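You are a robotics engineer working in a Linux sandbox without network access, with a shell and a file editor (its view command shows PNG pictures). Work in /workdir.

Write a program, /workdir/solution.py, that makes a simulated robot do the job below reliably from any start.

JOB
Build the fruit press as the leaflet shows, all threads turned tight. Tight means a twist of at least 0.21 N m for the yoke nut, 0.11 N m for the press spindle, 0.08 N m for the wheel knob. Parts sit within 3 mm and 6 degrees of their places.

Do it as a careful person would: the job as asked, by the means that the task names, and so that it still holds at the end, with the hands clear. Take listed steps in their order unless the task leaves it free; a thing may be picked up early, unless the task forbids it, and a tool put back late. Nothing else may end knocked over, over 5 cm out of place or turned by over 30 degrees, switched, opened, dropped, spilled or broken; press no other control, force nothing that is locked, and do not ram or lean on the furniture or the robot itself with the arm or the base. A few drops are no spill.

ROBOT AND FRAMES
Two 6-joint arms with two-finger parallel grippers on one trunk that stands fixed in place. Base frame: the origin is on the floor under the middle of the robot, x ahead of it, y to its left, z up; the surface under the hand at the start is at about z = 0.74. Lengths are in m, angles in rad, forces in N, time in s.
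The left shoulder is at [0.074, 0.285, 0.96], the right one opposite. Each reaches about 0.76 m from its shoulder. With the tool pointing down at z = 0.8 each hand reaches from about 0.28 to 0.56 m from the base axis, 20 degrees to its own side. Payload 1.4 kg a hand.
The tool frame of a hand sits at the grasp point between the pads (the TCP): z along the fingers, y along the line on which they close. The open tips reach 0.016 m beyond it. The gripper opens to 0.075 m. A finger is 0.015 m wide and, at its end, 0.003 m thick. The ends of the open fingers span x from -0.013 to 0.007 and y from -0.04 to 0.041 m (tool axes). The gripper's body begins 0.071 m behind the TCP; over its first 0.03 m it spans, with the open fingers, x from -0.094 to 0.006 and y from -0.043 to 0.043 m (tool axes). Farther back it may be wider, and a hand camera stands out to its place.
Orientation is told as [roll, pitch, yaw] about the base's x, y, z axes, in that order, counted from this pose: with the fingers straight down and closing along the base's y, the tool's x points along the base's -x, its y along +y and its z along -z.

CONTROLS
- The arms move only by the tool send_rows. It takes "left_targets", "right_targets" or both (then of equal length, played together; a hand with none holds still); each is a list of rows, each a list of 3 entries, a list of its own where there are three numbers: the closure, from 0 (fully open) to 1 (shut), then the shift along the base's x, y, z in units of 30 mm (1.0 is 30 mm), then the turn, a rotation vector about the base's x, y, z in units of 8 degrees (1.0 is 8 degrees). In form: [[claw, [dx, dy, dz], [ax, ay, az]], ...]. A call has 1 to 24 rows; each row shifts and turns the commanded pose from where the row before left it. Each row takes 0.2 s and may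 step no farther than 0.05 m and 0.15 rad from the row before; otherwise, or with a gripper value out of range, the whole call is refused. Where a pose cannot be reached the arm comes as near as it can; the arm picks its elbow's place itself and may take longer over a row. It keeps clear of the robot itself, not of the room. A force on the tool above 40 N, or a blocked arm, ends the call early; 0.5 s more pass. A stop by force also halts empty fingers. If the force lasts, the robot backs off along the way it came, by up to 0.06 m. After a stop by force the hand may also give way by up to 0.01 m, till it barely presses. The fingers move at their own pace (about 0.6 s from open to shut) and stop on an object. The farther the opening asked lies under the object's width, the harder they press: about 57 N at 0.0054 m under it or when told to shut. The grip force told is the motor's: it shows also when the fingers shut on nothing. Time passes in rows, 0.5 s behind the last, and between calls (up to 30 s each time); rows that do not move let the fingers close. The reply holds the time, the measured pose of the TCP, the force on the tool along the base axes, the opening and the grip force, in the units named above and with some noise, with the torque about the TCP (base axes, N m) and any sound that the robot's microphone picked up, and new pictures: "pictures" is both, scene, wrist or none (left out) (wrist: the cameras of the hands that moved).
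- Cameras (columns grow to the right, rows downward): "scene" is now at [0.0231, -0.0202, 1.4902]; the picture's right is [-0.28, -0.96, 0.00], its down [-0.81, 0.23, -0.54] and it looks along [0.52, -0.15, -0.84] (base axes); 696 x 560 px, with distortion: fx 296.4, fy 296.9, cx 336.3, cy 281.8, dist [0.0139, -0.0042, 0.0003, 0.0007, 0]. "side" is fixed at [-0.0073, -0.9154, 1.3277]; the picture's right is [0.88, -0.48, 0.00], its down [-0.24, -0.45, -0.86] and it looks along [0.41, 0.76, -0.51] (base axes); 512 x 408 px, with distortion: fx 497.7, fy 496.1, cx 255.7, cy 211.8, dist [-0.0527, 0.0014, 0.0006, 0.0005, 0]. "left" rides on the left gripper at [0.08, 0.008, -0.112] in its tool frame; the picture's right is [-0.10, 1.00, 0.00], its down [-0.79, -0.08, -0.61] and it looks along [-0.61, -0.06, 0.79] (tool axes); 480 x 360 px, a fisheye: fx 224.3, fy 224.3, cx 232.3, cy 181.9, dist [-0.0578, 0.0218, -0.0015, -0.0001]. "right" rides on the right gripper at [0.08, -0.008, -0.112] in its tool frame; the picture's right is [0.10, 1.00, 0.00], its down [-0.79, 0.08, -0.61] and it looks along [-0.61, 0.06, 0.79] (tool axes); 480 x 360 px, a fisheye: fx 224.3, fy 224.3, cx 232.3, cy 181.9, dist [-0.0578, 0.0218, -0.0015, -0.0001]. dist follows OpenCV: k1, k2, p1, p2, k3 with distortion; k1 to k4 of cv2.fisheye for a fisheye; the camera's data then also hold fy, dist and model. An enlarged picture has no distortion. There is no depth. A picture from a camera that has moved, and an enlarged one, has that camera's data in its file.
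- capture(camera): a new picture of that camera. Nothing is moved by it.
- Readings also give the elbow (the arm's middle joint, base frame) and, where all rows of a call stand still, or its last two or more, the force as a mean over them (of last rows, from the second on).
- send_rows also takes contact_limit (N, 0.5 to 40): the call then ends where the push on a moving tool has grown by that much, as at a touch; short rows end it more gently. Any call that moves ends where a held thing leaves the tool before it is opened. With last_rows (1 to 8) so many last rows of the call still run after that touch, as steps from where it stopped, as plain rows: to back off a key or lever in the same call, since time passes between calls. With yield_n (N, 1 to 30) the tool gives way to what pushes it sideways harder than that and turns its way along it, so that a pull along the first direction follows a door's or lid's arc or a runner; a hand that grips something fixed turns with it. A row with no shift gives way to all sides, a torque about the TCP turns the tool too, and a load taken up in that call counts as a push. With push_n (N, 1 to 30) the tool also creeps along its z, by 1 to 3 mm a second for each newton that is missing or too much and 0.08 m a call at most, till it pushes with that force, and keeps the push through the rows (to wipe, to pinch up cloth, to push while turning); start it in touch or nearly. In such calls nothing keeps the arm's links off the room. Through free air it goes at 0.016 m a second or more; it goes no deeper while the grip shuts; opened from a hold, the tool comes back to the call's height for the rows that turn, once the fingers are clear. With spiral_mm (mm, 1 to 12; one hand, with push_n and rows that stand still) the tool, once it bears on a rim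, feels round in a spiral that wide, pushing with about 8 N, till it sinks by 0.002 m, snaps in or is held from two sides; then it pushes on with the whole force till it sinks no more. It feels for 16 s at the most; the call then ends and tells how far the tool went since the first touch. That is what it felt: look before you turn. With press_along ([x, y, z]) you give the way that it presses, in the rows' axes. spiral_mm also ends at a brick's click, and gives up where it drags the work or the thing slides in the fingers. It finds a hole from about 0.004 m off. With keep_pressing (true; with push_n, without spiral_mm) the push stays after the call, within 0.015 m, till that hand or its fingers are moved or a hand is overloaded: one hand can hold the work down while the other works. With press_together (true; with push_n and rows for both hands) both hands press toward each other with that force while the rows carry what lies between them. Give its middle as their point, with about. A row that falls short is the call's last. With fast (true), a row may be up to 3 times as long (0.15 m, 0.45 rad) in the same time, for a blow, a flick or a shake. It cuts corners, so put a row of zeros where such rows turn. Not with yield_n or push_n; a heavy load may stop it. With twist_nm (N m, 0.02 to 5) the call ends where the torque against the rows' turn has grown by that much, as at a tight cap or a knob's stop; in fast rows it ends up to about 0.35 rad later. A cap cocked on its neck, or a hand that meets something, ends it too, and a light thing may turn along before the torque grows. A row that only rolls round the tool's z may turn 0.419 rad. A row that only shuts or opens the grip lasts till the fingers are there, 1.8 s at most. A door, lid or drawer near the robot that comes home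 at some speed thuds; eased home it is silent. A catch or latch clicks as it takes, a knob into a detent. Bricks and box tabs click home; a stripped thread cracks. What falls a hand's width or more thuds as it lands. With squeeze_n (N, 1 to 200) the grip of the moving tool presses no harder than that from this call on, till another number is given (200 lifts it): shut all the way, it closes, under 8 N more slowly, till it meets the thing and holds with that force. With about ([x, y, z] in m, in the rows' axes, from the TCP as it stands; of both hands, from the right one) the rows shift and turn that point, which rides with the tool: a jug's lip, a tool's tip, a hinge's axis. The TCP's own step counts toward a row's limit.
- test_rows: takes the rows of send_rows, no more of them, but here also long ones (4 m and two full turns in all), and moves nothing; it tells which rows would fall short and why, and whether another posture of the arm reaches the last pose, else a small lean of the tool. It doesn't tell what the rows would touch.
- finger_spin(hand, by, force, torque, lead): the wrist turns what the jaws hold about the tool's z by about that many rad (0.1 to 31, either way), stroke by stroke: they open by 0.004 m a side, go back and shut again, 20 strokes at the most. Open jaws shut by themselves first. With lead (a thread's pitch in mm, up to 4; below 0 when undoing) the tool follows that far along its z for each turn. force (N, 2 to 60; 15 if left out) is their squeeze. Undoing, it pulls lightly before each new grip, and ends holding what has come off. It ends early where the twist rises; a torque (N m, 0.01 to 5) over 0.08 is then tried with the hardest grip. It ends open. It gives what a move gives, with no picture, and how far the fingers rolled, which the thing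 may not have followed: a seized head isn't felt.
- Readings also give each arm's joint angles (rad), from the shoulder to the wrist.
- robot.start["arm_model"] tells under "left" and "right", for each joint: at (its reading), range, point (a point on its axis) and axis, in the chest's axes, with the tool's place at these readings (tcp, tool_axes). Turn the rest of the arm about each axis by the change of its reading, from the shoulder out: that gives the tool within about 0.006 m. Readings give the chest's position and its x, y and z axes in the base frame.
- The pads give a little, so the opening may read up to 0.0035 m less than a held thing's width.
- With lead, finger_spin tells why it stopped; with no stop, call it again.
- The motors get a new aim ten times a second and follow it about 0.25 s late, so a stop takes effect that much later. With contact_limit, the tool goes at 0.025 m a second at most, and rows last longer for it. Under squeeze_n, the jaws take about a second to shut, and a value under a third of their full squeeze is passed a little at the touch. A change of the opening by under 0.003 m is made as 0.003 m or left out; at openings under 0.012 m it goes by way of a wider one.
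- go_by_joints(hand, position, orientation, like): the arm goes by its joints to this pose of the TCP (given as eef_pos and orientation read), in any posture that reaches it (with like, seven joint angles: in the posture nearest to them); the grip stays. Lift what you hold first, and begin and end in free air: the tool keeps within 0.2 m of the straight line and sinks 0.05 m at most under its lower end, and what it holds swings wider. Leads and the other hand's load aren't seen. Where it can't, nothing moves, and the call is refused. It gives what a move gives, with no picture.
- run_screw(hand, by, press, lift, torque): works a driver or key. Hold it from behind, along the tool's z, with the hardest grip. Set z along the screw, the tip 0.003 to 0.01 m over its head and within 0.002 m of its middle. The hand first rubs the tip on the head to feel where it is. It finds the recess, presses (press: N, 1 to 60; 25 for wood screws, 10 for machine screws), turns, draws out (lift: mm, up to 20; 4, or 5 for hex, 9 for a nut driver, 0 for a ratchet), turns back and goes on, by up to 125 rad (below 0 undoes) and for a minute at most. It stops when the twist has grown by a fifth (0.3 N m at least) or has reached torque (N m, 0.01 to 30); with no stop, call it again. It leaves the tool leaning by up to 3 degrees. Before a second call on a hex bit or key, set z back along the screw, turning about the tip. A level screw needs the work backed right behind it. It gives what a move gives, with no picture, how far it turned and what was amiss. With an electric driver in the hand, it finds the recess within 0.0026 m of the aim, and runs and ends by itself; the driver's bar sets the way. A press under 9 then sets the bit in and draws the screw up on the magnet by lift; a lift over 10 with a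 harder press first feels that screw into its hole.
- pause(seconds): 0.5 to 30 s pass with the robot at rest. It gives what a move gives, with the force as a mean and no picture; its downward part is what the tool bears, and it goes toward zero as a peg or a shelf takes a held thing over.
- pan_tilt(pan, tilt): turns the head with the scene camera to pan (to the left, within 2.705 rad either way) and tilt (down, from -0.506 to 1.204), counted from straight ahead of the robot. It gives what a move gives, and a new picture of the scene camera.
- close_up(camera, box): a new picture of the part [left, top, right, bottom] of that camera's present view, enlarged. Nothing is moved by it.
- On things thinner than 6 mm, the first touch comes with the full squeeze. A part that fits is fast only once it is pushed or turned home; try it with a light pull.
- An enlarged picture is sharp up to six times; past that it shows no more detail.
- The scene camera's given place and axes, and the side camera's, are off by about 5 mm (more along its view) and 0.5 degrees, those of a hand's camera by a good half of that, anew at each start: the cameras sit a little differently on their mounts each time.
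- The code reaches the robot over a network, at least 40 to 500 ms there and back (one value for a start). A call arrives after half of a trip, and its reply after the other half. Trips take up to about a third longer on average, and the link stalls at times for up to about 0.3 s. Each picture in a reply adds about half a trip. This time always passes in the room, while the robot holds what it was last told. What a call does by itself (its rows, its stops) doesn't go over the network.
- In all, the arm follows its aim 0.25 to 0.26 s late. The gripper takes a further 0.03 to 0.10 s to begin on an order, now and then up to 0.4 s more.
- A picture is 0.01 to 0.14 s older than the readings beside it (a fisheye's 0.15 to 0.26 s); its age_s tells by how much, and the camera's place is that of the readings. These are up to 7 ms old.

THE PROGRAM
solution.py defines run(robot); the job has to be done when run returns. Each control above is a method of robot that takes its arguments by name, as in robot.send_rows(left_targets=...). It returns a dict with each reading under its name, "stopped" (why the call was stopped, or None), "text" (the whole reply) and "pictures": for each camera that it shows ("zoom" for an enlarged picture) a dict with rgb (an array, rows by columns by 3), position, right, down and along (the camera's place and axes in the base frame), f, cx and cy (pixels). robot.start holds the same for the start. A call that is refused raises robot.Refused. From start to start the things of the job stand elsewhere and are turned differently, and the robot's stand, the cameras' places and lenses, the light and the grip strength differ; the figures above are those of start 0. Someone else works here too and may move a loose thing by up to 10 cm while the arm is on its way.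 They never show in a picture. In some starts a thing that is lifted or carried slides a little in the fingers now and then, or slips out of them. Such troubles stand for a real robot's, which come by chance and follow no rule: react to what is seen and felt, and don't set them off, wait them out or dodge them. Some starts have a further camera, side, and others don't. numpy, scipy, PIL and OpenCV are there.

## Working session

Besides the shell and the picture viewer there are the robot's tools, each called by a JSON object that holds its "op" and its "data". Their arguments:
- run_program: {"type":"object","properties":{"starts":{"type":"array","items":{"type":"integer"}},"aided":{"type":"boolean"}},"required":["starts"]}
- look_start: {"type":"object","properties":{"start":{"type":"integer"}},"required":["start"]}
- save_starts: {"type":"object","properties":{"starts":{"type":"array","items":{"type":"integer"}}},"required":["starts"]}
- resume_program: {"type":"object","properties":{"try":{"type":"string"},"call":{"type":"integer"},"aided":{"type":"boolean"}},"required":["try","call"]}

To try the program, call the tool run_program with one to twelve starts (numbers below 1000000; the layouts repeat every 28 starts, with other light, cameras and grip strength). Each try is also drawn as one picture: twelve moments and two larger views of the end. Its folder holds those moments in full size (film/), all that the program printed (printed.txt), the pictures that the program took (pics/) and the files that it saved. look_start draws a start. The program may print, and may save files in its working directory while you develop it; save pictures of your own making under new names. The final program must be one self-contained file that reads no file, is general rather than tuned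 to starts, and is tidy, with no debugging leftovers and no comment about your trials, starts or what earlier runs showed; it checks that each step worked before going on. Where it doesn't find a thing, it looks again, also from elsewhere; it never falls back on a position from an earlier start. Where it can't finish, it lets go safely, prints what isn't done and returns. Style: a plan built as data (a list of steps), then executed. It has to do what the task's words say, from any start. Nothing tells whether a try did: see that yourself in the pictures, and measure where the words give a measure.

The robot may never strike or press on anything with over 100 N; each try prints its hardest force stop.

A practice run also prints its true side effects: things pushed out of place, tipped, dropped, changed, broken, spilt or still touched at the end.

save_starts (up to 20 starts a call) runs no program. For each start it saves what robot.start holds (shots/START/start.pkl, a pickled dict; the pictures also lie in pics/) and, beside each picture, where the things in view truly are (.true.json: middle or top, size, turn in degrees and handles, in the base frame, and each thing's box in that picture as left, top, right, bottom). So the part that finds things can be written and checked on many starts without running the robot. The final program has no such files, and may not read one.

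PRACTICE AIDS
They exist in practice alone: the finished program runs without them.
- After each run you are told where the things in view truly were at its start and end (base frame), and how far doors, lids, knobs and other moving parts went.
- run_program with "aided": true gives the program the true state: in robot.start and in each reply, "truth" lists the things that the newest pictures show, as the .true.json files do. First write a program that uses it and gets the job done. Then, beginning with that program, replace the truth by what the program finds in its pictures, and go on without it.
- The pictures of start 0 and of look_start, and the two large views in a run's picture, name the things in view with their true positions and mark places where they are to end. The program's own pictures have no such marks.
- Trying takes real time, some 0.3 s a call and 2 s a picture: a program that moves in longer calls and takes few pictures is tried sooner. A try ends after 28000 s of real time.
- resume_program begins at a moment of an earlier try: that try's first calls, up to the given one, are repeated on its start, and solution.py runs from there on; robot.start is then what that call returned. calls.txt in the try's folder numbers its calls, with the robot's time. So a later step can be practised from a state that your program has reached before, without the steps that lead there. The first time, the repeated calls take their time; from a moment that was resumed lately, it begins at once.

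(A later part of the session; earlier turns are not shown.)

```bash
cd /workdir; cat src/f_world.py
```

```text
# ---------------------------------------------------------------- what is where

def doubt(shift_mm, turn_deg):
    return np.r_[np.broadcast_to(shift_mm, 3) * MM, np.broadcast_to(turn_deg, 3) * DEG]


LEAST_DOUBT = doubt(0.25, 0.15)
ON_TABLE, FALLEN = doubt((2.5, 2.5, 0), (0, 0, 2)), doubt(4, 5)
ROBOT = Item(Shape([prism(rectangle(200, 840), 880, 920, place=at(60), show='')]
                   + [prism(45, 920, 1000, place=at(60, side), show='') for side in (-300, 300)]), np.eye(4))
MAST = Shape([prism(100, 920, 1450)])


@dataclass(eq=False)
class Thing:
    name: str
    kind: Kind
    support: 'Thing' = None     # what it rests on; None for the table
    local: np.ndarray = None    # its pose there; None while it is held or not found
    slack: np.ndarray = None    # how freely it lies there
    doubt: np.ndarray = None    # how far its pose may be off
    sighting: Item = None       # how it fitted the last picture
    tight: bool = False
    bound: 'Place' = None       # where it was last taken to
    trace: np.ndarray = None    # the point near which it got lost

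    @property
    def shown(self):
        return self.sighting is not None and self.sighting.fits

    @property
    def absent(self):
        return self.sighting is not None and self.sighting.seen >= 12 and self.sighting.match < 0.35

    @property
    def pose(self):
        return self.support.pose @ self.local if self.support else self.local

    @property
    def stack(self):
        """From what lies on the table up to the thing itself."""
        return (self.support.stack if self.support else []) + [self]

    @property
    def located(self):
        return all(thing.local is not None for thing in self.stack)

    @property
    def middle(self):
        return apply(self.pose, self.kind.shape.centre)

    def put(self, T, support, slack):
        self.support, self.local = support, inv(support.pose) @ T if support else T
        self.slack = self.doubt = slack

    def lose(self, trace):
        self.support, self.local, self.trace = None, None, trace

    def forget_turn(self):
        self.doubt = np.r_[self.doubt[:5], 45 * DEG * bool(self.kind.looks)]

    def loosen(self, share):
        self.doubt = np.maximum(self.doubt, share * self.slack)

    def freedom(self):
        doubts = self.doubt.copy()
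        upright = tilt_of(self.pose) < 20 * DEG
        if upright and (not self.kind.looks or doubts[5] > 20 * DEG):
            doubts[5] = 0
        return Freedom(self.pose if upright else pose(self.middle), np.diag(doubts)[:, doubts > 0])


@dataclass
class Guess:
    """Where a thing may be, and how well that agrees with the pictures that show the place."""
    pose: np.ndarray
    rest: np.ndarray
    doubts: np.ndarray
    views: list
    match: float
    score: float


def spread_about(shape, T, doubts):
    return Freedom(pose(apply(T, shape.centre)), np.diag(doubts)[:, doubts > 0])


class Terrain:
    """The height of whatever stands on and around the table, as seen from straight above."""
    CORNER, CELLS, UNIT = np.array([-0.2, -0.95]), (1200, 1800), 0.25 * MM

    def __init__(self, floor, placed):
        self.heights, self.widened = floor.copy(), {}
        for shape, T in placed:
            for solid in shape.solids:
                corners = (apply(T, solid.skin)[:, :2] - self.CORNER) / MM
                low = np.maximum(corners.min(0).astype(int) - 1, 0)
                high = np.minimum(corners.max(0).astype(int) + 3, self.CELLS)
                x, y = np.meshgrid(*(self.CORNER[k] + np.arange(low[k], high[k]) * MM for k in (0, 1)), indexing='ij')
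                patch = self.heights[low[0]:high[0], low[1]:high[1]]
                patch[:] = np.maximum(patch, (solid.heights(T, x, y) - TABLE_Z) / self.UNIT)

    def above(self, points, margin):
        """How far the points lie above the highest thing within the margin (mm) around them."""
        cell = 1 if margin <= 8 else 3 if margin <= 20 else 6
        if margin not in self.widened:
            coarse = cv2.dilate(self.heights, np.ones((cell, cell)))[::cell, ::cell]
            across = 2 * int(round(margin / cell)) + 1
            self.widened[margin] = cv2.dilate(coarse, cv2.getStructuringElement(cv2.MORPH_ELLIPSE, (across, across)))
        heights = self.widened[margin]
        index = np.clip((points[..., :2] - self.CORNER) / (cell * MM) + 0.5, 0, np.array(heights.shape) - 1).astype(int)
        return points[..., 2] - TABLE_Z - heights[index[..., 0], index[..., 1]] * self.UNIT

    def clear(self, points, margin, below=None):
        return self.above(points, margin).min() > (margin if below is None else below) * MM


class World:
    """The things of the job, and the room around them."""

    def __init__(self):
        self.base, self.rack, self.holder = Thing('press base', BASE), Thing('rack', RACK), Thing('holder', HOLDER)
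        self.staves = [Thing(f'stave {k + 1}', STAVE, self.rack, slot, doubt((0.5, 2, 0), (0.5, 1, 1)), np.zeros(6))
                       for k, slot in enumerate(RACK_SLOTS)]
        self.spindle = Thing('spindle', SPINDLE, self.holder, at(z=HOLDER_FLOOR),
                             doubt((0.7, 0.7, 0.4), 2), doubt((0.3, 0.3, 0), (1, 1, 45)))
        self.sieve, self.hoop, self.block = Thing('sieve', SIEVE), Thing('hoop', HOOP), Thing('press block', BLOCK)
        self.cap, self.yoke, self.wheel = Thing('thrust cap', CAP), Thing('yoke', YOKE), Thing('hand wheel', WHEEL)
        self.nuts, self.knob = [Thing('first nut', NUT), Thing('second nut', NUT)], Thing('knob', KNOB)
        self.things = [self.base, self.rack, self.sieve, self.hoop, self.block, self.yoke, self.holder, self.wheel,
                       self.cap, *self.nuts, self.knob, self.spindle, *self.staves]
        self.floor = np.zeros(Terrain.CELLS, np.int16)
        self.table = self.spare = None

    def located(self, but=()):
        return [thing for thing in self.things if thing.located and not set(thing.stack) & set(but)]

    def missing(self):
        return [thing for thing in self.things if thing.local is None]

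    def homes(self, thing):
        """The places that are made to keep a thing of this kind."""
        if thing.kind is STAVE:
            return [Place(self.rack, slot, ((16 * MM, MM),)) for slot in RACK_SLOTS]
        return [Place(self.holder, at(z=HOLDER_FLOOR), ((26 * MM, 0.6 * MM),))] if thing.kind is SPINDLE else []

    def seats(self, thing):
        """The places into which a thing may have dropped."""
        return [place for place in self.homes(thing) + [thing.bound] if place and place.support and place.support.located]

    def terrain(self, but=(), more=(), walls=True):
        return Terrain(self.floor * walls, [(thing.kind.shape, thing.pose) for thing in self.located(but)] + list(more))

    def buried(self, thing):
        """Whether a thing is lost, or has fallen and lies under another."""
        return not thing.located or thing.slack is FALLEN and not self.terrain([thing]).clear(
            apply(thing.pose, thing.kind.shape.skin), 0, -12)

    def read_room(self, view):
        """Finds the table; what stands behind its last visible part counts as a wall."""
        cell = 5
        x, y = np.meshgrid(*(Terrain.CORNER[k] + np.arange(2, Terrain.CELLS[k], cell) * MM for k in (0, 1)),
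                           indexing='ij')
        points, eye = np.c_[x.ravel(), y.ravel(), np.full(x.size, TABLE_Z + MM)], view.pose[:3, 3]
        pixels, palette = view.project(points), view.palette
        shows = ((palette.mask(['table']) > 0.25) & (palette.light > -0.9)).astype(np.uint8)
        columns, rows = np.clip(pixels, 0, view.size - 1).round().astype(int).T
        bare = cv2.morphologyEx(shows, cv2.MORPH_OPEN, np.ones((3, 3)))[rows, columns] & view.inside(pixels)
        bare &= ~hidden(points, eye, [ROBOT]) & (points[:, 0] > 0.1)
        covered = hidden(points, eye, [Item(thing.kind.shape, thing.pose) for thing in self.located()])
        covered = cv2.dilate(covered.reshape(x.shape).astype(np.uint8), np.ones((5, 5)))
        labels = cv2.connectedComponents(cv2.morphologyEx(bare.reshape(x.shape) | covered, cv2.MORPH_OPEN,
                                                          np.ones((5, 5))), connectivity=4)[1].ravel()
        table = labels == np.bincount(labels[labels > 0]).argmax()
        away = norm(points[:, :2] - eye[:2], axis=1)
        sector = np.degrees(np.arctan2(points[:, 1] - eye[1], points[:, 0] - eye[0])).round().astype(int) % 360
        farthest = np.zeros(360)
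        np.maximum.at(farthest, sector[table], away[table])
        beyond = (away > farthest[sector] + 0.005) & (farthest[sector] > 0)
        walls = np.kron(beyond.reshape(x.shape), np.ones((cell, cell))) * 0.6 / Terrain.UNIT
        self.floor = Terrain(walls.astype(np.int16), [(ROBOT.shape, ROBOT.pose), (MAST, ROBOT.pose)]).heights
        self.table = points[table] - UP * MM
        if self.located():
            planes = ConvexHull(np.vstack([apply(thing.pose, thing.kind.shape.skin[::5])[:, :2]
                                           for thing in self.located()])).equations
            table &= (points[:, :2] @ planes[:, :2].T + planes[:, 2]).max(1) < 0.05
            self.spare = cv2.distanceTransform(table.reshape(x.shape).astype(np.uint8), cv2.DIST_L2, 5) * cell * MM

    def room_around(self, points):
        """How much safe table there is around the points."""
        index = np.clip((points[..., :2] - Terrain.CORNER) / (5 * MM), 0, np.array(self.spare.shape) - 1).astype(int)
        return self.spare[index[..., 0], index[..., 1]]

    def in_view(self, view, but=()):
        def shows(thing):
            toward = thing.middle - view.pose[:3, 3]
            return (toward @ view.pose[:3, 2] > -thing.kind.shape.radius
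                    and view.inside(view.project(apply(thing.pose, thing.kind.shape.skin[::7]))).any())
        return [thing for thing in self.located(but) if shows(thing)]

    def screens(self, view, but=()):
        return [*(Item(thing.kind.shape, thing.pose) for thing in self.in_view(view, but)), *view.screens, ROBOT]

    def fit(self, view, camera, wanted=()):
        """Fits the camera and the things in view to a picture, and takes over what fitted well.

        The wanted things are searched for one by one if need be. Gives the fit, or None where nothing fitted."""
        things, screens = self.in_view(view), [*view.screens, ROBOT]
        for thing in self.things:
            thing.sighting = None
        if not things:
            return None
        free = {below: below.freedom() for thing in things for below in thing.stack}
        items = {thing: Item(thing.kind.shape, thing.pose, tuple(free[below] for below in thing.stack))
                 for thing in things}

        def fit_of(some, after=None):
            others = [Item(thing.kind.shape, thing.pose) for thing in things if thing not in some]
            return Fit(view, [items[thing] for thing in some], camera, screens + others, after)

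        def fitting():
            return [thing for thing in things if items[thing].fits]
        rigid = Fit(view, [Item(thing.kind.shape, thing.pose) for thing in things], camera, screens).search()
        fit = fit_of(things).start_from(rigid).refine((6, 3.5, 2))
        fit = fit_of(fitting()).start_from(fit).refine((3, 2)) if fitting() else None
        for thing in wanted:
            if thing in things and items[thing].seen >= 12 and thing not in fitting():
                alone = fit_of([thing], fit).search()
                fit = alone if thing in fitting() else fit
        moves = {}
        for thing, item in items.items():
            thing.sighting = item
        for thing in {below for thing in fitting() for below in thing.stack}:
            moves[thing] = inv(thing.pose) @ fit.moved(free[thing]) @ thing.pose
        for thing, move in moves.items():
            left = np.sqrt(free[thing].spread ** 2 @ np.diag(fit.covariance)[fit.columns[free[thing]]])
            thing.local = thing.local @ move
            thing.doubt = np.where(left > 0, np.maximum(left, np.minimum(LEAST_DOUBT, thing.doubt)), thing.doubt)
        return fit

    def group(self, thing):
        """The shape and the colours of a thing with all that rests on it."""
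        def relative(other):
            return np.eye(4) if other is thing else relative(other.support) @ other.local
        members = [other for other in self.things if thing in other.stack
                   and all(link.local is not None for link in other.stack[len(thing.stack):])]
        if len(members) == 1:
            return thing.kind.shape, thing.kind.colours, thing.kind.looks
        return (Shape([solid.moved(relative(other)) for other in members for solid in other.kind.shape.solids]),
                {colour for other in members for colour in other.kind.colours}, 1)

    def best_turn(self, view, shape, T, turns, screens, doubts):
        """Fits a shape at T with each of the turns about its z; gives the best item, with its fitted pose."""
        items = []
        for turn in turns:
            start = T @ at(R=rz(turn))
            item = Item(shape, start, (spread_about(shape, T, doubts),))
            item.pose = Fit(view, [item], None, screens).refine((6, 4, 2.5)).pose_of(item)
            items.append(item)
        return max(items, key=lambda item: item.match)

    def find_turn(self, thing, view):
        """Tries a thing at all its turns in a picture that shows it from near by."""
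        turns = np.arange(thing.kind.twins) * 2 * np.pi / thing.kind.twins / thing.kind.looks
        doubts = np.r_[thing.doubt[:5], 5 * DEG]
        item = self.best_turn(view, thing.kind.shape, thing.pose, turns, self.screens(view, [thing]), doubts)
        if item.fits:
            thing.put(item.pose, thing.support, doubts)

    def unexplained(self, view, colours):
        """A mask without the known things of these colours."""
        mask = np.ones(view.size[::-1], np.uint8)
        for thing in self.in_view(view):
            for solid in thing.kind.shape.solids if thing.kind.colours[0] in colours else ():
                pixels = view.project(apply(thing.pose, solid.skin))
                if solid.hole is None and view.inside(pixels).any():
                    cv2.fillConvexPoly(mask, cv2.convexHull(pixels.astype(np.int32)), 0)
        return mask

    def guesses(self, thing, view, mask, terrain):
        """Likely poses of a thing in a picture: each with how it rests there, and how far it may be off."""
        shape, _, looks = self.group(thing)
        places, level = ground_grid(0.008), doubt((3, 3, 0), (0, 0, 4))
        for T in candidates(view, mask, shape, np.eye(4), looks, places[terrain.above(places, 6) > -MM]):
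            yield T, np.eye(4), level
        if thing.trace is not None:
            for seat in self.seats(thing):
                yield seat.entry, np.eye(4), level
            places = places[norm(places[:, :2] - thing.trace[:2], axis=1) < 0.25]
            places = np.unique(np.vstack([places] + [places - np.outer(terrain.above(places, margin), UP)
                                                     for margin in (0, 8)]), axis=0)
            for R in (np.eye(3), *thing.kind.rests):
                for T in candidates(view, mask, shape, shape.lying(R), looks if R[2, 2] == 1 else 1, places, 6):
                    yield T, shape.lying(R), FALLEN

    def find(self, thing, views):
        """Looks for a thing in pictures of the same scene; true where it is found. One that fell has to show in two."""
        shape, colours, looks = self.group(thing)
        masks = {view: view.palette.mask(colours) * self.unexplained(view, colours) for view in views}
        screens, terrain = {view: self.screens(view) for view in views}, self.terrain(walls=False)

        def rated(T, rest, doubts, items):
            whole = {view: Fit(view, [Item(shape, T)]).count() for view in items}
            items = {view: item for view, item in items.items() if item.seen > max(20, 0.4 * whole[view])}
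            skin = apply(T, shape.skin)
            if not items or np.mean(terrain.above(skin, 0) > -2 * MM - doubts[2]) < 0.85 or terrain.clear(skin, 3, 8):
                return None
            share = np.mean([colour_share(view, masks[view], shape, T, rest, screens[view]) for view in items])
            match = np.mean([item.match for item in items.values()]) + 0.06 * min(len(items) - 1, 2)
            strayed = 0 if thing.trace is None else max(0, norm(T[:2, 3] - thing.trace[:2]) - 0.15)
            score = match + 0.4 * share - 0.5 * strayed - 0.06 * bool(doubts[2])
            return Guess(T, rest, doubts, list(items), match, score) if share > 0.3 else None

        def in_all(guess):
            order = guess.views + [view for view in views if view not in guess.views]
            free, fit = spread_about(shape, guess.pose, guess.doubts), None
            for view in order:
                item = Item(shape, guess.pose, (free,))
                fit = Fit(view, [item], freedom(view.pose, 0.7, 0.1), screens[view], fit).search(2, 2000)
            items = {view: Item(shape, fit.pose_of(item)) for view in order}
            for view in order:
                Fit(view, [items[view]], freedom(view.pose, 0.7, 0.1), screens[view]).refine((3, 2.5))
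            return rated(fit.pose_of(item), guess.rest, guess.doubts, items)

        guesses = []
        for view in views[-2:]:
            for T, rest, doubts in self.guesses(thing, view, masks[view], terrain):
                item = self.best_turn(view, shape, T, [0], screens[view], doubts)
                guesses.append(rated(item.pose, rest, doubts, {view: item}))
        guesses = sorted(filter(None, guesses), key=lambda guess: -guess.score)
        if len(views) > 1:
            guesses = sorted(filter(None, map(in_all, guesses[:16])), key=lambda guess: -guess.score)
        if DEBUG: [print(thing.name,(apply(g.pose,shape.centre)*1e3).round(),round(np.degrees(tilt_of(g.pose))),len(g.views),round(g.match,2),round(g.score,2)) for g in guesses[:4]]
        best = next((guess for guess in guesses if guess.doubts is not FALLEN or len(guess.views) > 1), None)
        if not best or best.score < guesses[0].score - 0.1:
            return False
        view = best.views[0]
        if thing.kind.twins > 1:
            turns = np.arange(thing.kind.twins) * 2 * np.pi / thing.kind.twins / max(looks, 1)
            item = self.best_turn(view, shape, best.pose, turns, screens[view], best.doubts)
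            best.pose, best.match = item.pose, max(item.match, best.match)
        if best.match >= LEAST_MATCH[thing.kind]:
            self.set_at(thing, best.pose, FALLEN if best.doubts is FALLEN else ON_TABLE)
        return thing.located

    def set_at(self, thing, T, slack):
        """Takes it that a thing lies at about T: in a place that is made for it, if there is one."""
        for seat in self.seats(thing):
            if norm(T[:3, 3] - seat.entry[:3, 3]) < 5 * MM and tilt_of(T) < 6 * DEG:
                turn = yaw_of(inv(seat.entry) @ T)
                turn -= 0 if seat.thread else wrap(turn, 2 * np.pi / thing.kind.folds)
                thing.put(seat.entry @ at(R=rz(turn)), seat.support, seat.slack)
                return
        thing.put(T, None, slack)
        thing.loosen(3 * (slack is ON_TABLE))

    def find_missing(self, views):
        in_vain = set()
        for thing in self.missing():
            if thing.kind not in in_vain and not self.find(thing, views):
                in_vain.add(thing.kind)
```

```bash
cd /workdir; cat src/d_vision.py
```

```text
# ---------------------------------------------------------------- pictures

class View:
    """A picture with its camera."""

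    def __init__(self, picture):
        self.rgb = picture['rgb']
        self.size = np.array(self.rgb.shape[1::-1])
        self.focal = np.array([picture['f'], picture.get('fy', picture['f'])])
        self.centre = np.array([picture['cx'], picture['cy']])
        self.model, self.dist = picture.get('model'), picture.get('dist')
        u, _, v = np.linalg.svd(np.c_[picture['right'], picture['down'], picture['along']])
        self.pose = pose(picture['position'], u @ v)
        smooth = cv2.GaussianBlur(self.rgb.astype(np.float32), (0, 0), 0.7)
        self.gx = cv2.Sobel(smooth, cv2.CV_32F, 1, 0, scale=1 / 8)
        self.gy = cv2.Sobel(smooth, cv2.CV_32F, 0, 1, scale=1 / 8)
        self.faint = max(1.5, 1.7 * np.median(np.sqrt((self.gx ** 2 + self.gy ** 2).sum(2))[::3, ::3]))
        self.screens, self._edge_maps = [], {}      # screens: the parts of the hand in it

    def palette(self):
        return Palette(self)

    def _pixels(self, local):
        k = self.dist
        if self.model == 'fisheye':
            r = norm(local[..., :2], axis=-1, keepdims=True) + 1e-12
            angle = np.arctan2(r, local[..., 2:])
            plane = local[..., :2] / r * angle * np.polyval([*k[::-1], 1], angle ** 2)
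        else:
            plane = local[..., :2] / np.maximum(local[..., 2:], 1e-3)
            if self.model == 'radial':
                a, b = plane[..., :1], plane[..., 1:]
                r2 = np.minimum(a * a + b * b, 3)
                plane = plane * (1 + k[0] * r2 + k[1] * r2 * r2) + np.concatenate(
                    [2 * k[2] * a * b + k[3] * (r2 + 2 * a * a), k[2] * (r2 + 2 * b * b) + 2 * k[3] * a * b], -1)
        return plane * self.focal + self.centre

    def project(self, points):
        return self._pixels((np.asarray(points, float) - self.pose[:3, 3]) @ self.pose[:3, :3])

    def slopes(self, points):
        """The points' pixels, and how these move with the points (n by 2 by 3)."""
        pixels = self.project(points)
        return pixels, np.stack([(self.project(points + step) - pixels) / 1e-5 for step in np.eye(3) * 1e-5], -1)

    def inside(self, pixels, border=3):
        within = ((pixels >= border) & (pixels <= self.size - 1 - border)).all(-1)
        if self.model == 'fisheye':
            within &= norm((pixels - self.centre) / self.focal, axis=-1) < 1.02
        return within

    def colours(self, pixels):
        where = np.clip(np.round(pixels).astype(int), 0, self.size - 1)
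        return self.rgb[where[..., 1], where[..., 0]].astype(float)

    def _strength(self, across2, along2):
        power = np.maximum(across2 - 2 * along2, 0)
        return power / (power + 4 * self.faint ** 2) * (power > self.faint ** 2)

    def edges_across(self, pixels, normals, reach, keep=4):
        """The strongest edges on a line through each pixel: their offsets along the normal, and strengths."""
        steps = np.arange(-reach - 1, reach + 1.01, 0.5, dtype=np.float32)
        grid = (pixels[:, None] + steps[:, None] * normals[:, None]).astype(np.float32)
        gx, gy = (cv2.remap(g, grid, None, cv2.INTER_CUBIC) for g in (self.gx, self.gy))
        nx, ny = normals[:, :1, None].astype(np.float32), normals[:, 1:, None].astype(np.float32)
        across, along = ((gx * nx + gy * ny) ** 2).sum(2), ((gy * nx - gx * ny) ** 2).sum(2)
        before, here, after = across[:, :-2], across[:, 1:-1], across[:, 2:]
        strength = self._strength(here, along[:, 1:-1]) * ((here >= before) & (here > after))
        where = steps[1:-1] + 0.25 * (after - before) / np.maximum(2 * here - before - after, 1e-6)
        best = np.argsort(-strength * (1 - 0.3 * (steps[1:-1] / reach) ** 2), 1)[:, :keep]
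        return np.take_along_axis(where, best, 1).clip(-99, 99), np.take_along_axis(strength, best, 1)

    def edge_maps(self, width=3):
        """For eight directions, how much each pixel's neighbourhood stands out by an edge across that direction."""
        if width not in self._edge_maps:
            xx, xy, yy = (self.gx ** 2).sum(2), (self.gx * self.gy).sum(2), (self.gy ** 2).sum(2)
            maps = []
            for angle in np.arange(8) * np.pi / 8:
                c, s = np.float32(np.cos(angle)), np.float32(np.sin(angle))
                across = c * c * xx + 2 * c * s * xy + s * s * yy
                edges = self._strength(across, 1.5 * (xx + yy - across)).astype(np.float32)
                near = cv2.GaussianBlur(cv2.dilate(edges, np.ones((width, width))), (0, 0), width / 3)
                maps.append(near - 0.5 * cv2.blur(near, (7 * width, 7 * width)))
            self._edge_maps[width] = np.pad(np.array(maps), ((0, 0), (1, 1), (1, 1)))
        return self._edge_maps[width]


# ---------------------------------------------------------------- fitting models to a picture

@dataclass(eq=False)
class Freedom:
    """How far something may lie from where it is thought to be: columns of spread are twists in the pivot frame."""
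    pivot: np.ndarray
    spread: np.ndarray

    def motion(self, amounts):
        return self.pivot @ offset(self.spread @ amounts) @ inv(self.pivot)

    def rates(self, points):
        """How the points move with each column (n by 3 by columns)."""
        shifts, turns = self.pivot[:3, :3] @ self.spread[:3], self.pivot[:3, :3] @ self.spread[3:]
        return shifts + np.cross(turns.T, (points - self.pivot[:3, 3])[:, None]).transpose(0, 2, 1)


def freedom(pivot, shift_mm, turn_deg):
    spread = np.diag(np.r_[np.broadcast_to(shift_mm, 3) * MM, np.broadcast_to(turn_deg, 3) * DEG])
    return Freedom(pivot, spread[:, spread.any(0)])


@dataclass(eq=False)
class Item:
    """A shape in a fit. It moves with its freedoms; one that rides on the hand keeps its place in the picture."""
    shape: Shape
    pose: np.ndarray
    freedoms: tuple = ()
    rides: bool = False
    seen: int = 0            # edge points in view
    match: float = 0.0       # share of them that lie on an edge of the picture
    weakest: float = 0.0     # the same for the direction of edges that fits worst

    @property
    def fits(self):
        return self.seen >= 12 and self.match >= self.shape.evidence[0] and self.weakest >= self.shape.evidence[1]


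def hidden(points, eye, items):
    """Which points the items hide from the eye."""
    behind = np.zeros(len(points), bool)
    for item in items:
        back = inv(item.pose)
        behind[~behind] = item.shape.hides(apply(back, points[~behind]), apply(back, eye))
    return behind


class Fit:
    """Moves a camera and some items, within their freedoms, till the items' edges lie on those of a picture."""
    SPACING = 3.0            # px between edge points
    NOISE = 1.2              # px; allows for errors that neighbouring points share

    def __init__(self, view, items, camera=None, screens=(), after=None):
        """after: a fit of other items to the same picture, whose result is taken as given."""
        self.view, self.items, self.camera, self.screens = view, items, camera, list(screens)
        self.columns, count = (dict(after.columns), len(after.amounts)) if after else ({}, 0)
        for free in ([camera] if camera else []) + [f for item in items for f in item.freedoms]:
            if free not in self.columns:
                self.columns[free] = slice(count, count + free.spread.shape[1])
                count += free.spread.shape[1]
        self.amounts, self.covariance, self.score = np.zeros(count), np.eye(count), 0.0
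        if after:
            known = len(after.amounts)
            self.amounts[:known], self.covariance[:known, :known] = after.amounts, after.covariance
        self.expected, self.sureness = self.amounts.copy(), inv(self.covariance)

    def start_from(self, other):
        for free in self.columns.keys() & other.columns.keys():
            self.amounts[self.columns[free]] = other.amounts[other.columns[free]]
        return self

    def moved(self, free):
        return free.motion(self.amounts[self.columns[free]]) if free else np.eye(4)

    def pose_of(self, item):
        """The item's fitted pose; for one that rides, as it would be with the camera unmoved."""
        T = item.pose
        for free in item.freedoms[::-1]:
            T = self.moved(free) @ T
        return T

    def _apparent(self, item):
        return self.pose_of(item) if item.rides else inv(self.moved(self.camera)) @ self.pose_of(item)

    def _sample(self):
        """Picks the edge points that are in view."""
        eye, poses = self.view.pose[:3, 3], [self._apparent(item) for item in self.items + self.screens]
        local, owner = [], []
        for index, (item, T) in enumerate(zip(self.items, poses)):
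            edges = item.shape.edges_from(apply(inv(T), eye))
            scale = self.view.focal[0] / norm(apply(T, item.shape.centre) - eye)
            edges = edges[::max(1, int(round(self.SPACING / (scale * EDGE_STEP))))]
            points = apply(T, edges[:, :3])
            rays = (points - eye) / norm(points - eye, axis=1, keepdims=True)
            good = self.view.inside(self.view.project(points)) & (rays @ self.view.pose[:3, 2] > 0.2)
            good &= np.abs((rays * (edges[:, 3:] @ T[:3, :3].T)).sum(1)) < 0.96
            local.append(edges[good])
            owner.append(np.full(good.sum(), index))
        self.local, self.owner = np.vstack(local), np.concatenate(owner)
        visible = ~hidden(self._points()[0], eye, [Item(item.shape, T) for item, T in zip(self.items + self.screens, poses)])
        self.local, self.owner = self.local[visible], self.owner[visible]
        return len(self.owner) >= 8

    def count(self):
        """How many edge points are in view."""
        self._sample()
        return len(self.owner)

    def _points(self):
        poses = np.array([self._apparent(item) for item in self.items])[self.owner]
        return (np.einsum('nij,nj->ni', poses[:, :3, :3], self.local[:, :3]) + poses[:, :3, 3],
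                np.einsum('nij,nj->ni', poses[:, :3, :3], self.local[:, 3:]))

    def _linearise(self):
        """The points' pixels, the edges' normals there, and how the pixels move with the amounts."""
        points, directions = self._points()
        pixels, slopes = self.view.slopes(points)
        along = np.einsum('nij,nj->ni', slopes, directions)
        normals = np.c_[-along[:, 1], along[:, 0]] / (norm(along, axis=1, keepdims=True) + 1e-12)
        rates = np.zeros((len(points), 3, len(self.amounts)))
        camera = self.moved(self.camera)
        for index, item in enumerate(self.items):
            mine = np.flatnonzero(self.owner == index)
            for free in item.freedoms if len(mine) else ():
                rates[mine, :, self.columns[free]] = (free.rates(points[mine]) if item.rides else
                                                      camera[:3, :3].T @ free.rates(apply(camera, points[mine])))
        if self.camera:
            fixed = ~np.array([item.rides for item in self.items])[self.owner]
            rates[fixed, :, self.columns[self.camera]] = -self.camera.rates(points[fixed])
        return pixels, normals, slopes @ rates

    def refine(self, reaches=(5, 2.5), resample=True):
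        """Pulls the edges onto those of the picture, from as many pixels away as the first reach."""
        for reach in reaches:
            if resample and not self._sample():
                self.score = 0.0
                for item in self.items:
                    item.seen, item.match, item.weakest = 0, 0.0, 0.0
                return self
            pixels, normals, rates = self._linearise()
            where, strength = self.view.edges_across(pixels, normals, reach)
            J, start = np.einsum('ni,nik->nk', normals, rates), self.amounts.copy()
            for width in np.geomspace(reach / 1.7, 0.7, 7):
                misses = where - (J @ (self.amounts - start))[:, None]
                pull = strength * np.exp(-0.5 * (misses / width) ** 2)
                weight = pull.sum(1) / (pull.sum(1) + 0.15) / max(self.NOISE, width) ** 2
                miss = (pull * misses).sum(1) / (pull.sum(1) + 1e-9)
                information = J.T @ (J * weight[:, None]) + self.sureness
                self.amounts = self.amounts + np.linalg.solve(
                    information, J.T @ (weight * miss) - self.sureness @ (self.amounts - self.expected))
        self.covariance = inv(information)
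        misses = where - (J @ (self.amounts - start))[:, None]
        self.hits = (np.minimum(2 * strength, 1) * np.exp(-0.5 * (misses / 0.9) ** 2)).max(1)
        surprise = self.amounts - self.expected
        self.score = self.hits.sum() - 0.25 * len(self.hits) - 0.5 * surprise @ self.sureness @ surprise
        facing = (normals @ [np.cos(np.arange(12) * np.pi / 12), np.sin(np.arange(12) * np.pi / 12)]) ** 4
        for index, item in enumerate(self.items):
            mine = self.owner == index
            item.seen, item.match = mine.sum(), self.hits[mine].sum() / max(mine.sum(), 1)
            item.weakest = ((self.hits[mine] @ facing[mine] + 4 * item.match) / (facing[mine].sum(0) + 4)).min()
        return self

    def search(self, tries=4, budget=12000):
        """Tries a grid over the freedoms that move the picture most, then refines the best places."""
        if not self._sample():
            return self.refine()
        pixels, normals, rates = (a[::max(1, len(self.owner) // 350)] for a in self._linearise())
        spread = np.linalg.cholesky(inv(self.sureness))
        _, sizes, ways = np.linalg.svd(rates.reshape(-1, len(spread)) @ spread / np.sqrt(len(pixels)), False)
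        step = 2.0
        while np.prod(2 * np.floor(2.7 * sizes / step) + 1) > budget:
            step *= 1.1
        counts = np.floor(2.7 * sizes / step).astype(int)
        used = np.flatnonzero(counts)
        if not len(used):
            return self.refine()
        grid = np.array(list(itertools.product(*(range(-n, n + 1) for n in counts[used]))), float)
        strides = spread @ ways[used].T * step / sizes[used]
        sigmas = norm(grid * step / sizes[used], axis=1)
        grid, sigmas = grid[sigmas < 3.3], sigmas[sigmas < 3.3]
        shifts = (rates @ strides).astype(np.float32) @ grid.T.astype(np.float32)
        columns, rows = (np.clip(shifts[:, k] + (pixels[:, k, None] + 1.5).astype(np.float32), 0,
                                 self.view.size[k] + 1).astype(np.int32) for k in (0, 1))
        direction = np.round(np.arctan2(normals[:, 1], normals[:, 0]) / (np.pi / 8)).astype(int) % 8
        maps = self.view.edge_maps(2 * int(max(1, step / 2.5)) + 1)
        scores = maps[direction[:, None], rows, columns].mean(0) - 0.002 * sigmas ** 2
        start, results, top = self.amounts, [], scores.max()
        for _ in range(tries):
            best = scores.argmax()
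            if results and scores[best] < 0.7 * top:
                break
            self.amounts = start + strides @ grid[best]
            self.refine((max(4, 1.5 * step), max(3, 0.8 * step), 2.5), resample=False)
            results.append((self.score, self.amounts))
            scores[norm(grid - grid[best], axis=1) < 2.5] = -9
        self.amounts = max(results, key=lambda result: result[0])[1]
        return self.refine((3, 2))

    @property
    def match(self):
        return sum(item.match * item.seen for item in self.items) / max(1, sum(item.seen for item in self.items))
```

```bash
cd /workdir; sed -n '/\[31[0-9]\]/,/\[345\]/p' runs/030_start5/log.txt | cut -c1-220 | head -70
```

```text
[310]  r rows26 z193 lag (-0.2 -6.3 -1.8) (0.0 0.3 -0.1) F (-0 -1 -0) M (0.00 0.05 -0.02) w7.0
[311]  LOOK r corr (-0.2 -1.8 1.0) (-0.3 -0.1 -0.3) base:986/81/76(-0.1 0.7 0.0) sieve:806/83/81 wheel:246/77/70 3:214/63/59 held 200/77/76 d(0.8 -0.0 0.1 -0.0 0.5 0.3) 0.6s
[312]  r rows11 z173 lag (-1.1 2.6 0.8) (0.0 0.2 0.2) F (-1 0 1) M (0.04 0.04 -0.01) w7.0
[313]  r rows10 z124 lag (-1.7 1.4 0.1) (0.1 0.3 -0.2) F (1 0 0) M (0.04 0.05 -0.01) w7.0
[314]  r rows12 z124 lag (-0.9 1.5 0.6) (-0.1 -0.1 0.2) F (1 -0 1) M (0.04 0.07 0.02) w7.0
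[315]  LOOK r corr (-0.0 -0.1 0.3) (0.1 -0.0 -0.0) base:658/75/70(-0.5 0.1 0.0) sieve:1490/84/82 wheel:309/80/78 hoop:238/84/77 held 202/48/46 d(-0.3 -0.1 0.1 -0.2 1.7 0.2) 0.6s
[316]  r rows11 z112 lag (-1.5 -0.4 0.7) (-0.1 -0.3 0.1) F (0 -2 1) M (-0.03 0.02 -0.03) w7.0
[317]  r rows4 z103 lag (-1.5 -0.5 2.8) (-0.1 -0.3 0.2) F (0 -1 5) M (-0.05 0.12 -0.04) w7.0
[318]  r rows1 z104 lag (0.3 -0.6 0.5) (0.0 0.0 -0.2) F (-0 0 -0) M (0.01 0.01 0.00) w27.8
[319]  r rows6 z135 lag (3.8 1.1 2.3) (0.1 -0.5 0.1) F (0 -1 -2) M (0.00 -0.03 0.03) w27.8
[320]  LOOK r corr (-0.3 0.2 -0.0) (-0.1 0.1 0.0) sieve:1533/84/81(-0.0 0.1 -0.0) base:633/75/67(-0.2 0.0 0.0) 10:134/80/78(-0.3 -0.1 0.1) hoop:324/82/74 0.6s
[320] PLACED stave 10 (0.2 0.1 0.1 0.5 -0.3 0.1)
[320] CARRY stave 8 right tilt 20/20 gaps 10/10 cost 2.9 to sieve (-40 29 3)
[320] STATE carry ea71d8ab93b5 call 319 t 687.7
[321]  r rows1 z135 lag (3.8 1.1 2.2) (0.1 -0.5 0.1) F (0 -0 -2) M (0.01 -0.03 -0.02) w27.8
[323]  r rows30 z114 lag (-0.3 2.3 -2.5) (0.0 0.4 -0.1) F (-1 0 0) M (-0.02 -0.04 -0.01) w27.8
[324]  LOOK r corr (1.3 -0.7 -0.7) (-0.2 -0.2 0.2) rack:547/86/86 yoke:192/93/90 holder:147/86/84 8:122/68/28 0.2s
[325]  LOOK r corr (-0.4 0.3 -0.3) (0.1 -0.0 -0.0) 8:248/74/18(0.3 0.9 0.0) rack:1013/86/84 yoke:164/98/98 0.2s
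[326]  r rows7 z88 lag (1.7 1.6 1.1) (0.0 -0.5 -0.1) F (1 0 1) M (0.03 0.02 -0.02) w27.8
[327]  r rows1 z88 lag (-0.3 0.2 -0.8) (0.1 0.1 -0.0) F (-0 1 0) M (-0.03 -0.02 -0.05) w7.0
[327] STATE put 026d84ef34f3 call 327 t 701.1
[328]  r rows4 z134 lag (1.3 -2.2 3.3) (-0.5 -0.5 -0.2) F (0 0 -1) M (-0.02 0.00 -0.04) w7.0
[329]  r rows19 z194 lag (2.8 -2.5 -1.3) (-0.4 -0.1 0.1) F (0 -0 1) M (0.03 0.02 0.00) w7.0
[330]  LOOK r corr (-0.8 -0.4 1.0) (-0.2 0.0 0.1) base:972/79/68(0.2 -0.0 0.0) sieve:736/79/76 3:220/74/70 6:213/81/79 held 195/66/32 d(1.6 0.1 0.1 0.4 -2.7 0.3) 0.6s
[331]  r rows11 z176 lag (-1.4 -1.0 2.5) (-0.2 0.2 0.2) F (0 0 1) M (0.00 0.03 -0.02) w7.0
[332]  r rows10 z126 lag (-3.1 -0.6 1.8) (-0.2 0.3 -0.1) F (0 -0 1) M (0.00 0.05 -0.05) w7.0
[333]  r rows12 z125 lag (-0.1 0.5 0.1) (0.0 -0.1 0.4) F (1 -0 0) M (0.01 0.01 -0.02) w7.0
[334]  LOOK r corr (0.4 -0.0 -0.2) (-0.1 -0.1 -0.0) base:812/76/70(0.0 -0.3 0.0) sieve:1339/78/75 3:220/74/68 block:213/86/84 held 197/55/31 d(0.0 0.0 0.0 0.9 1.4 1.2) 0.7s
[335]  r rows11 z111 lag (-2.3 0.3 -1.0) (0.0 0.4 0.2) F (-1 -1 1) M (0.04 0.03 -0.04) w7.0
[336]  r rows4 z103 lag (-2.2 0.7 1.6) (0.0 0.3 0.2) F (0 0 4) M (0.07 0.07 0.00) w7.0
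[337]  r rows1 z103 lag (1.8 0.3 -0.3) (0.1 -0.4 0.0) F (1 -0 1) M (0.03 0.02 -0.01) w28.1
[338]  r rows6 z135 lag (1.0 0.0 1.8) (0.2 -0.8 0.1) F (-0 -1 -1) M (0.05 -0.05 0.00) w28.1
[339]  LOOK r corr (0.0 0.1 0.2) (0.0 -0.0 0.1) sieve:1346/74/71(0.1 -0.1 -0.3) base:760/74/64(0.1 -0.0 0.0) 8:179/80/20(-3.3 -1.2 -0.3) 3:220/80/76 0.6s
[339] PLACED stave 8 (1.1 -0.3 0.0 0.9 3.6 -4.1)
[339] STEP set the hoop over the staves
[339] CARRY hoop right tilt 0/0 gaps 10/10 cost 1.4 to sieve (0 0 67)
[339] STATE carry 6627b084d764 call 338 t 724.4
[340]  r rows13 z116 lag (1.5 -3.4 -0.9) (-0.3 -0.5 -0.4) F (2 1 1) M (-0.01 0.04 -0.04) w33.1
[341]  LOOK r corr (-0.7 -0.1 0.2) (0.0 0.2 -0.2) base:398/71/70 sieve:328/63/57 hoop:279/88/87 rack:274/79/72 0.4s
[342]  LOOK r corr (-0.2 -0.5 -0.2) (-0.1 0.1 -0.0) hoop:418/85/84(0.0 0.3 0.0) base:135/79/72 sieve:39/64/60 0.1s
[343]  r rows13 z40 lag (-0.7 1.1 -0.8) (0.1 -0.3 -0.2) F (1 1 1) M (-0.05 0.03 -0.02) w33.1
[344]  LOOK r corr (0.1 0.3 1.1) (0.1 0.0 0.0) hoop:766/80/69(-0.4 -0.1 0.0) 0.1s
[345]  r rows5 z21 lag (-2.1 0.8 -2.5) (-0.2 0.5 0.2) F (-1 0 1) M (0.03 0.02 -0.01) w33.1
```

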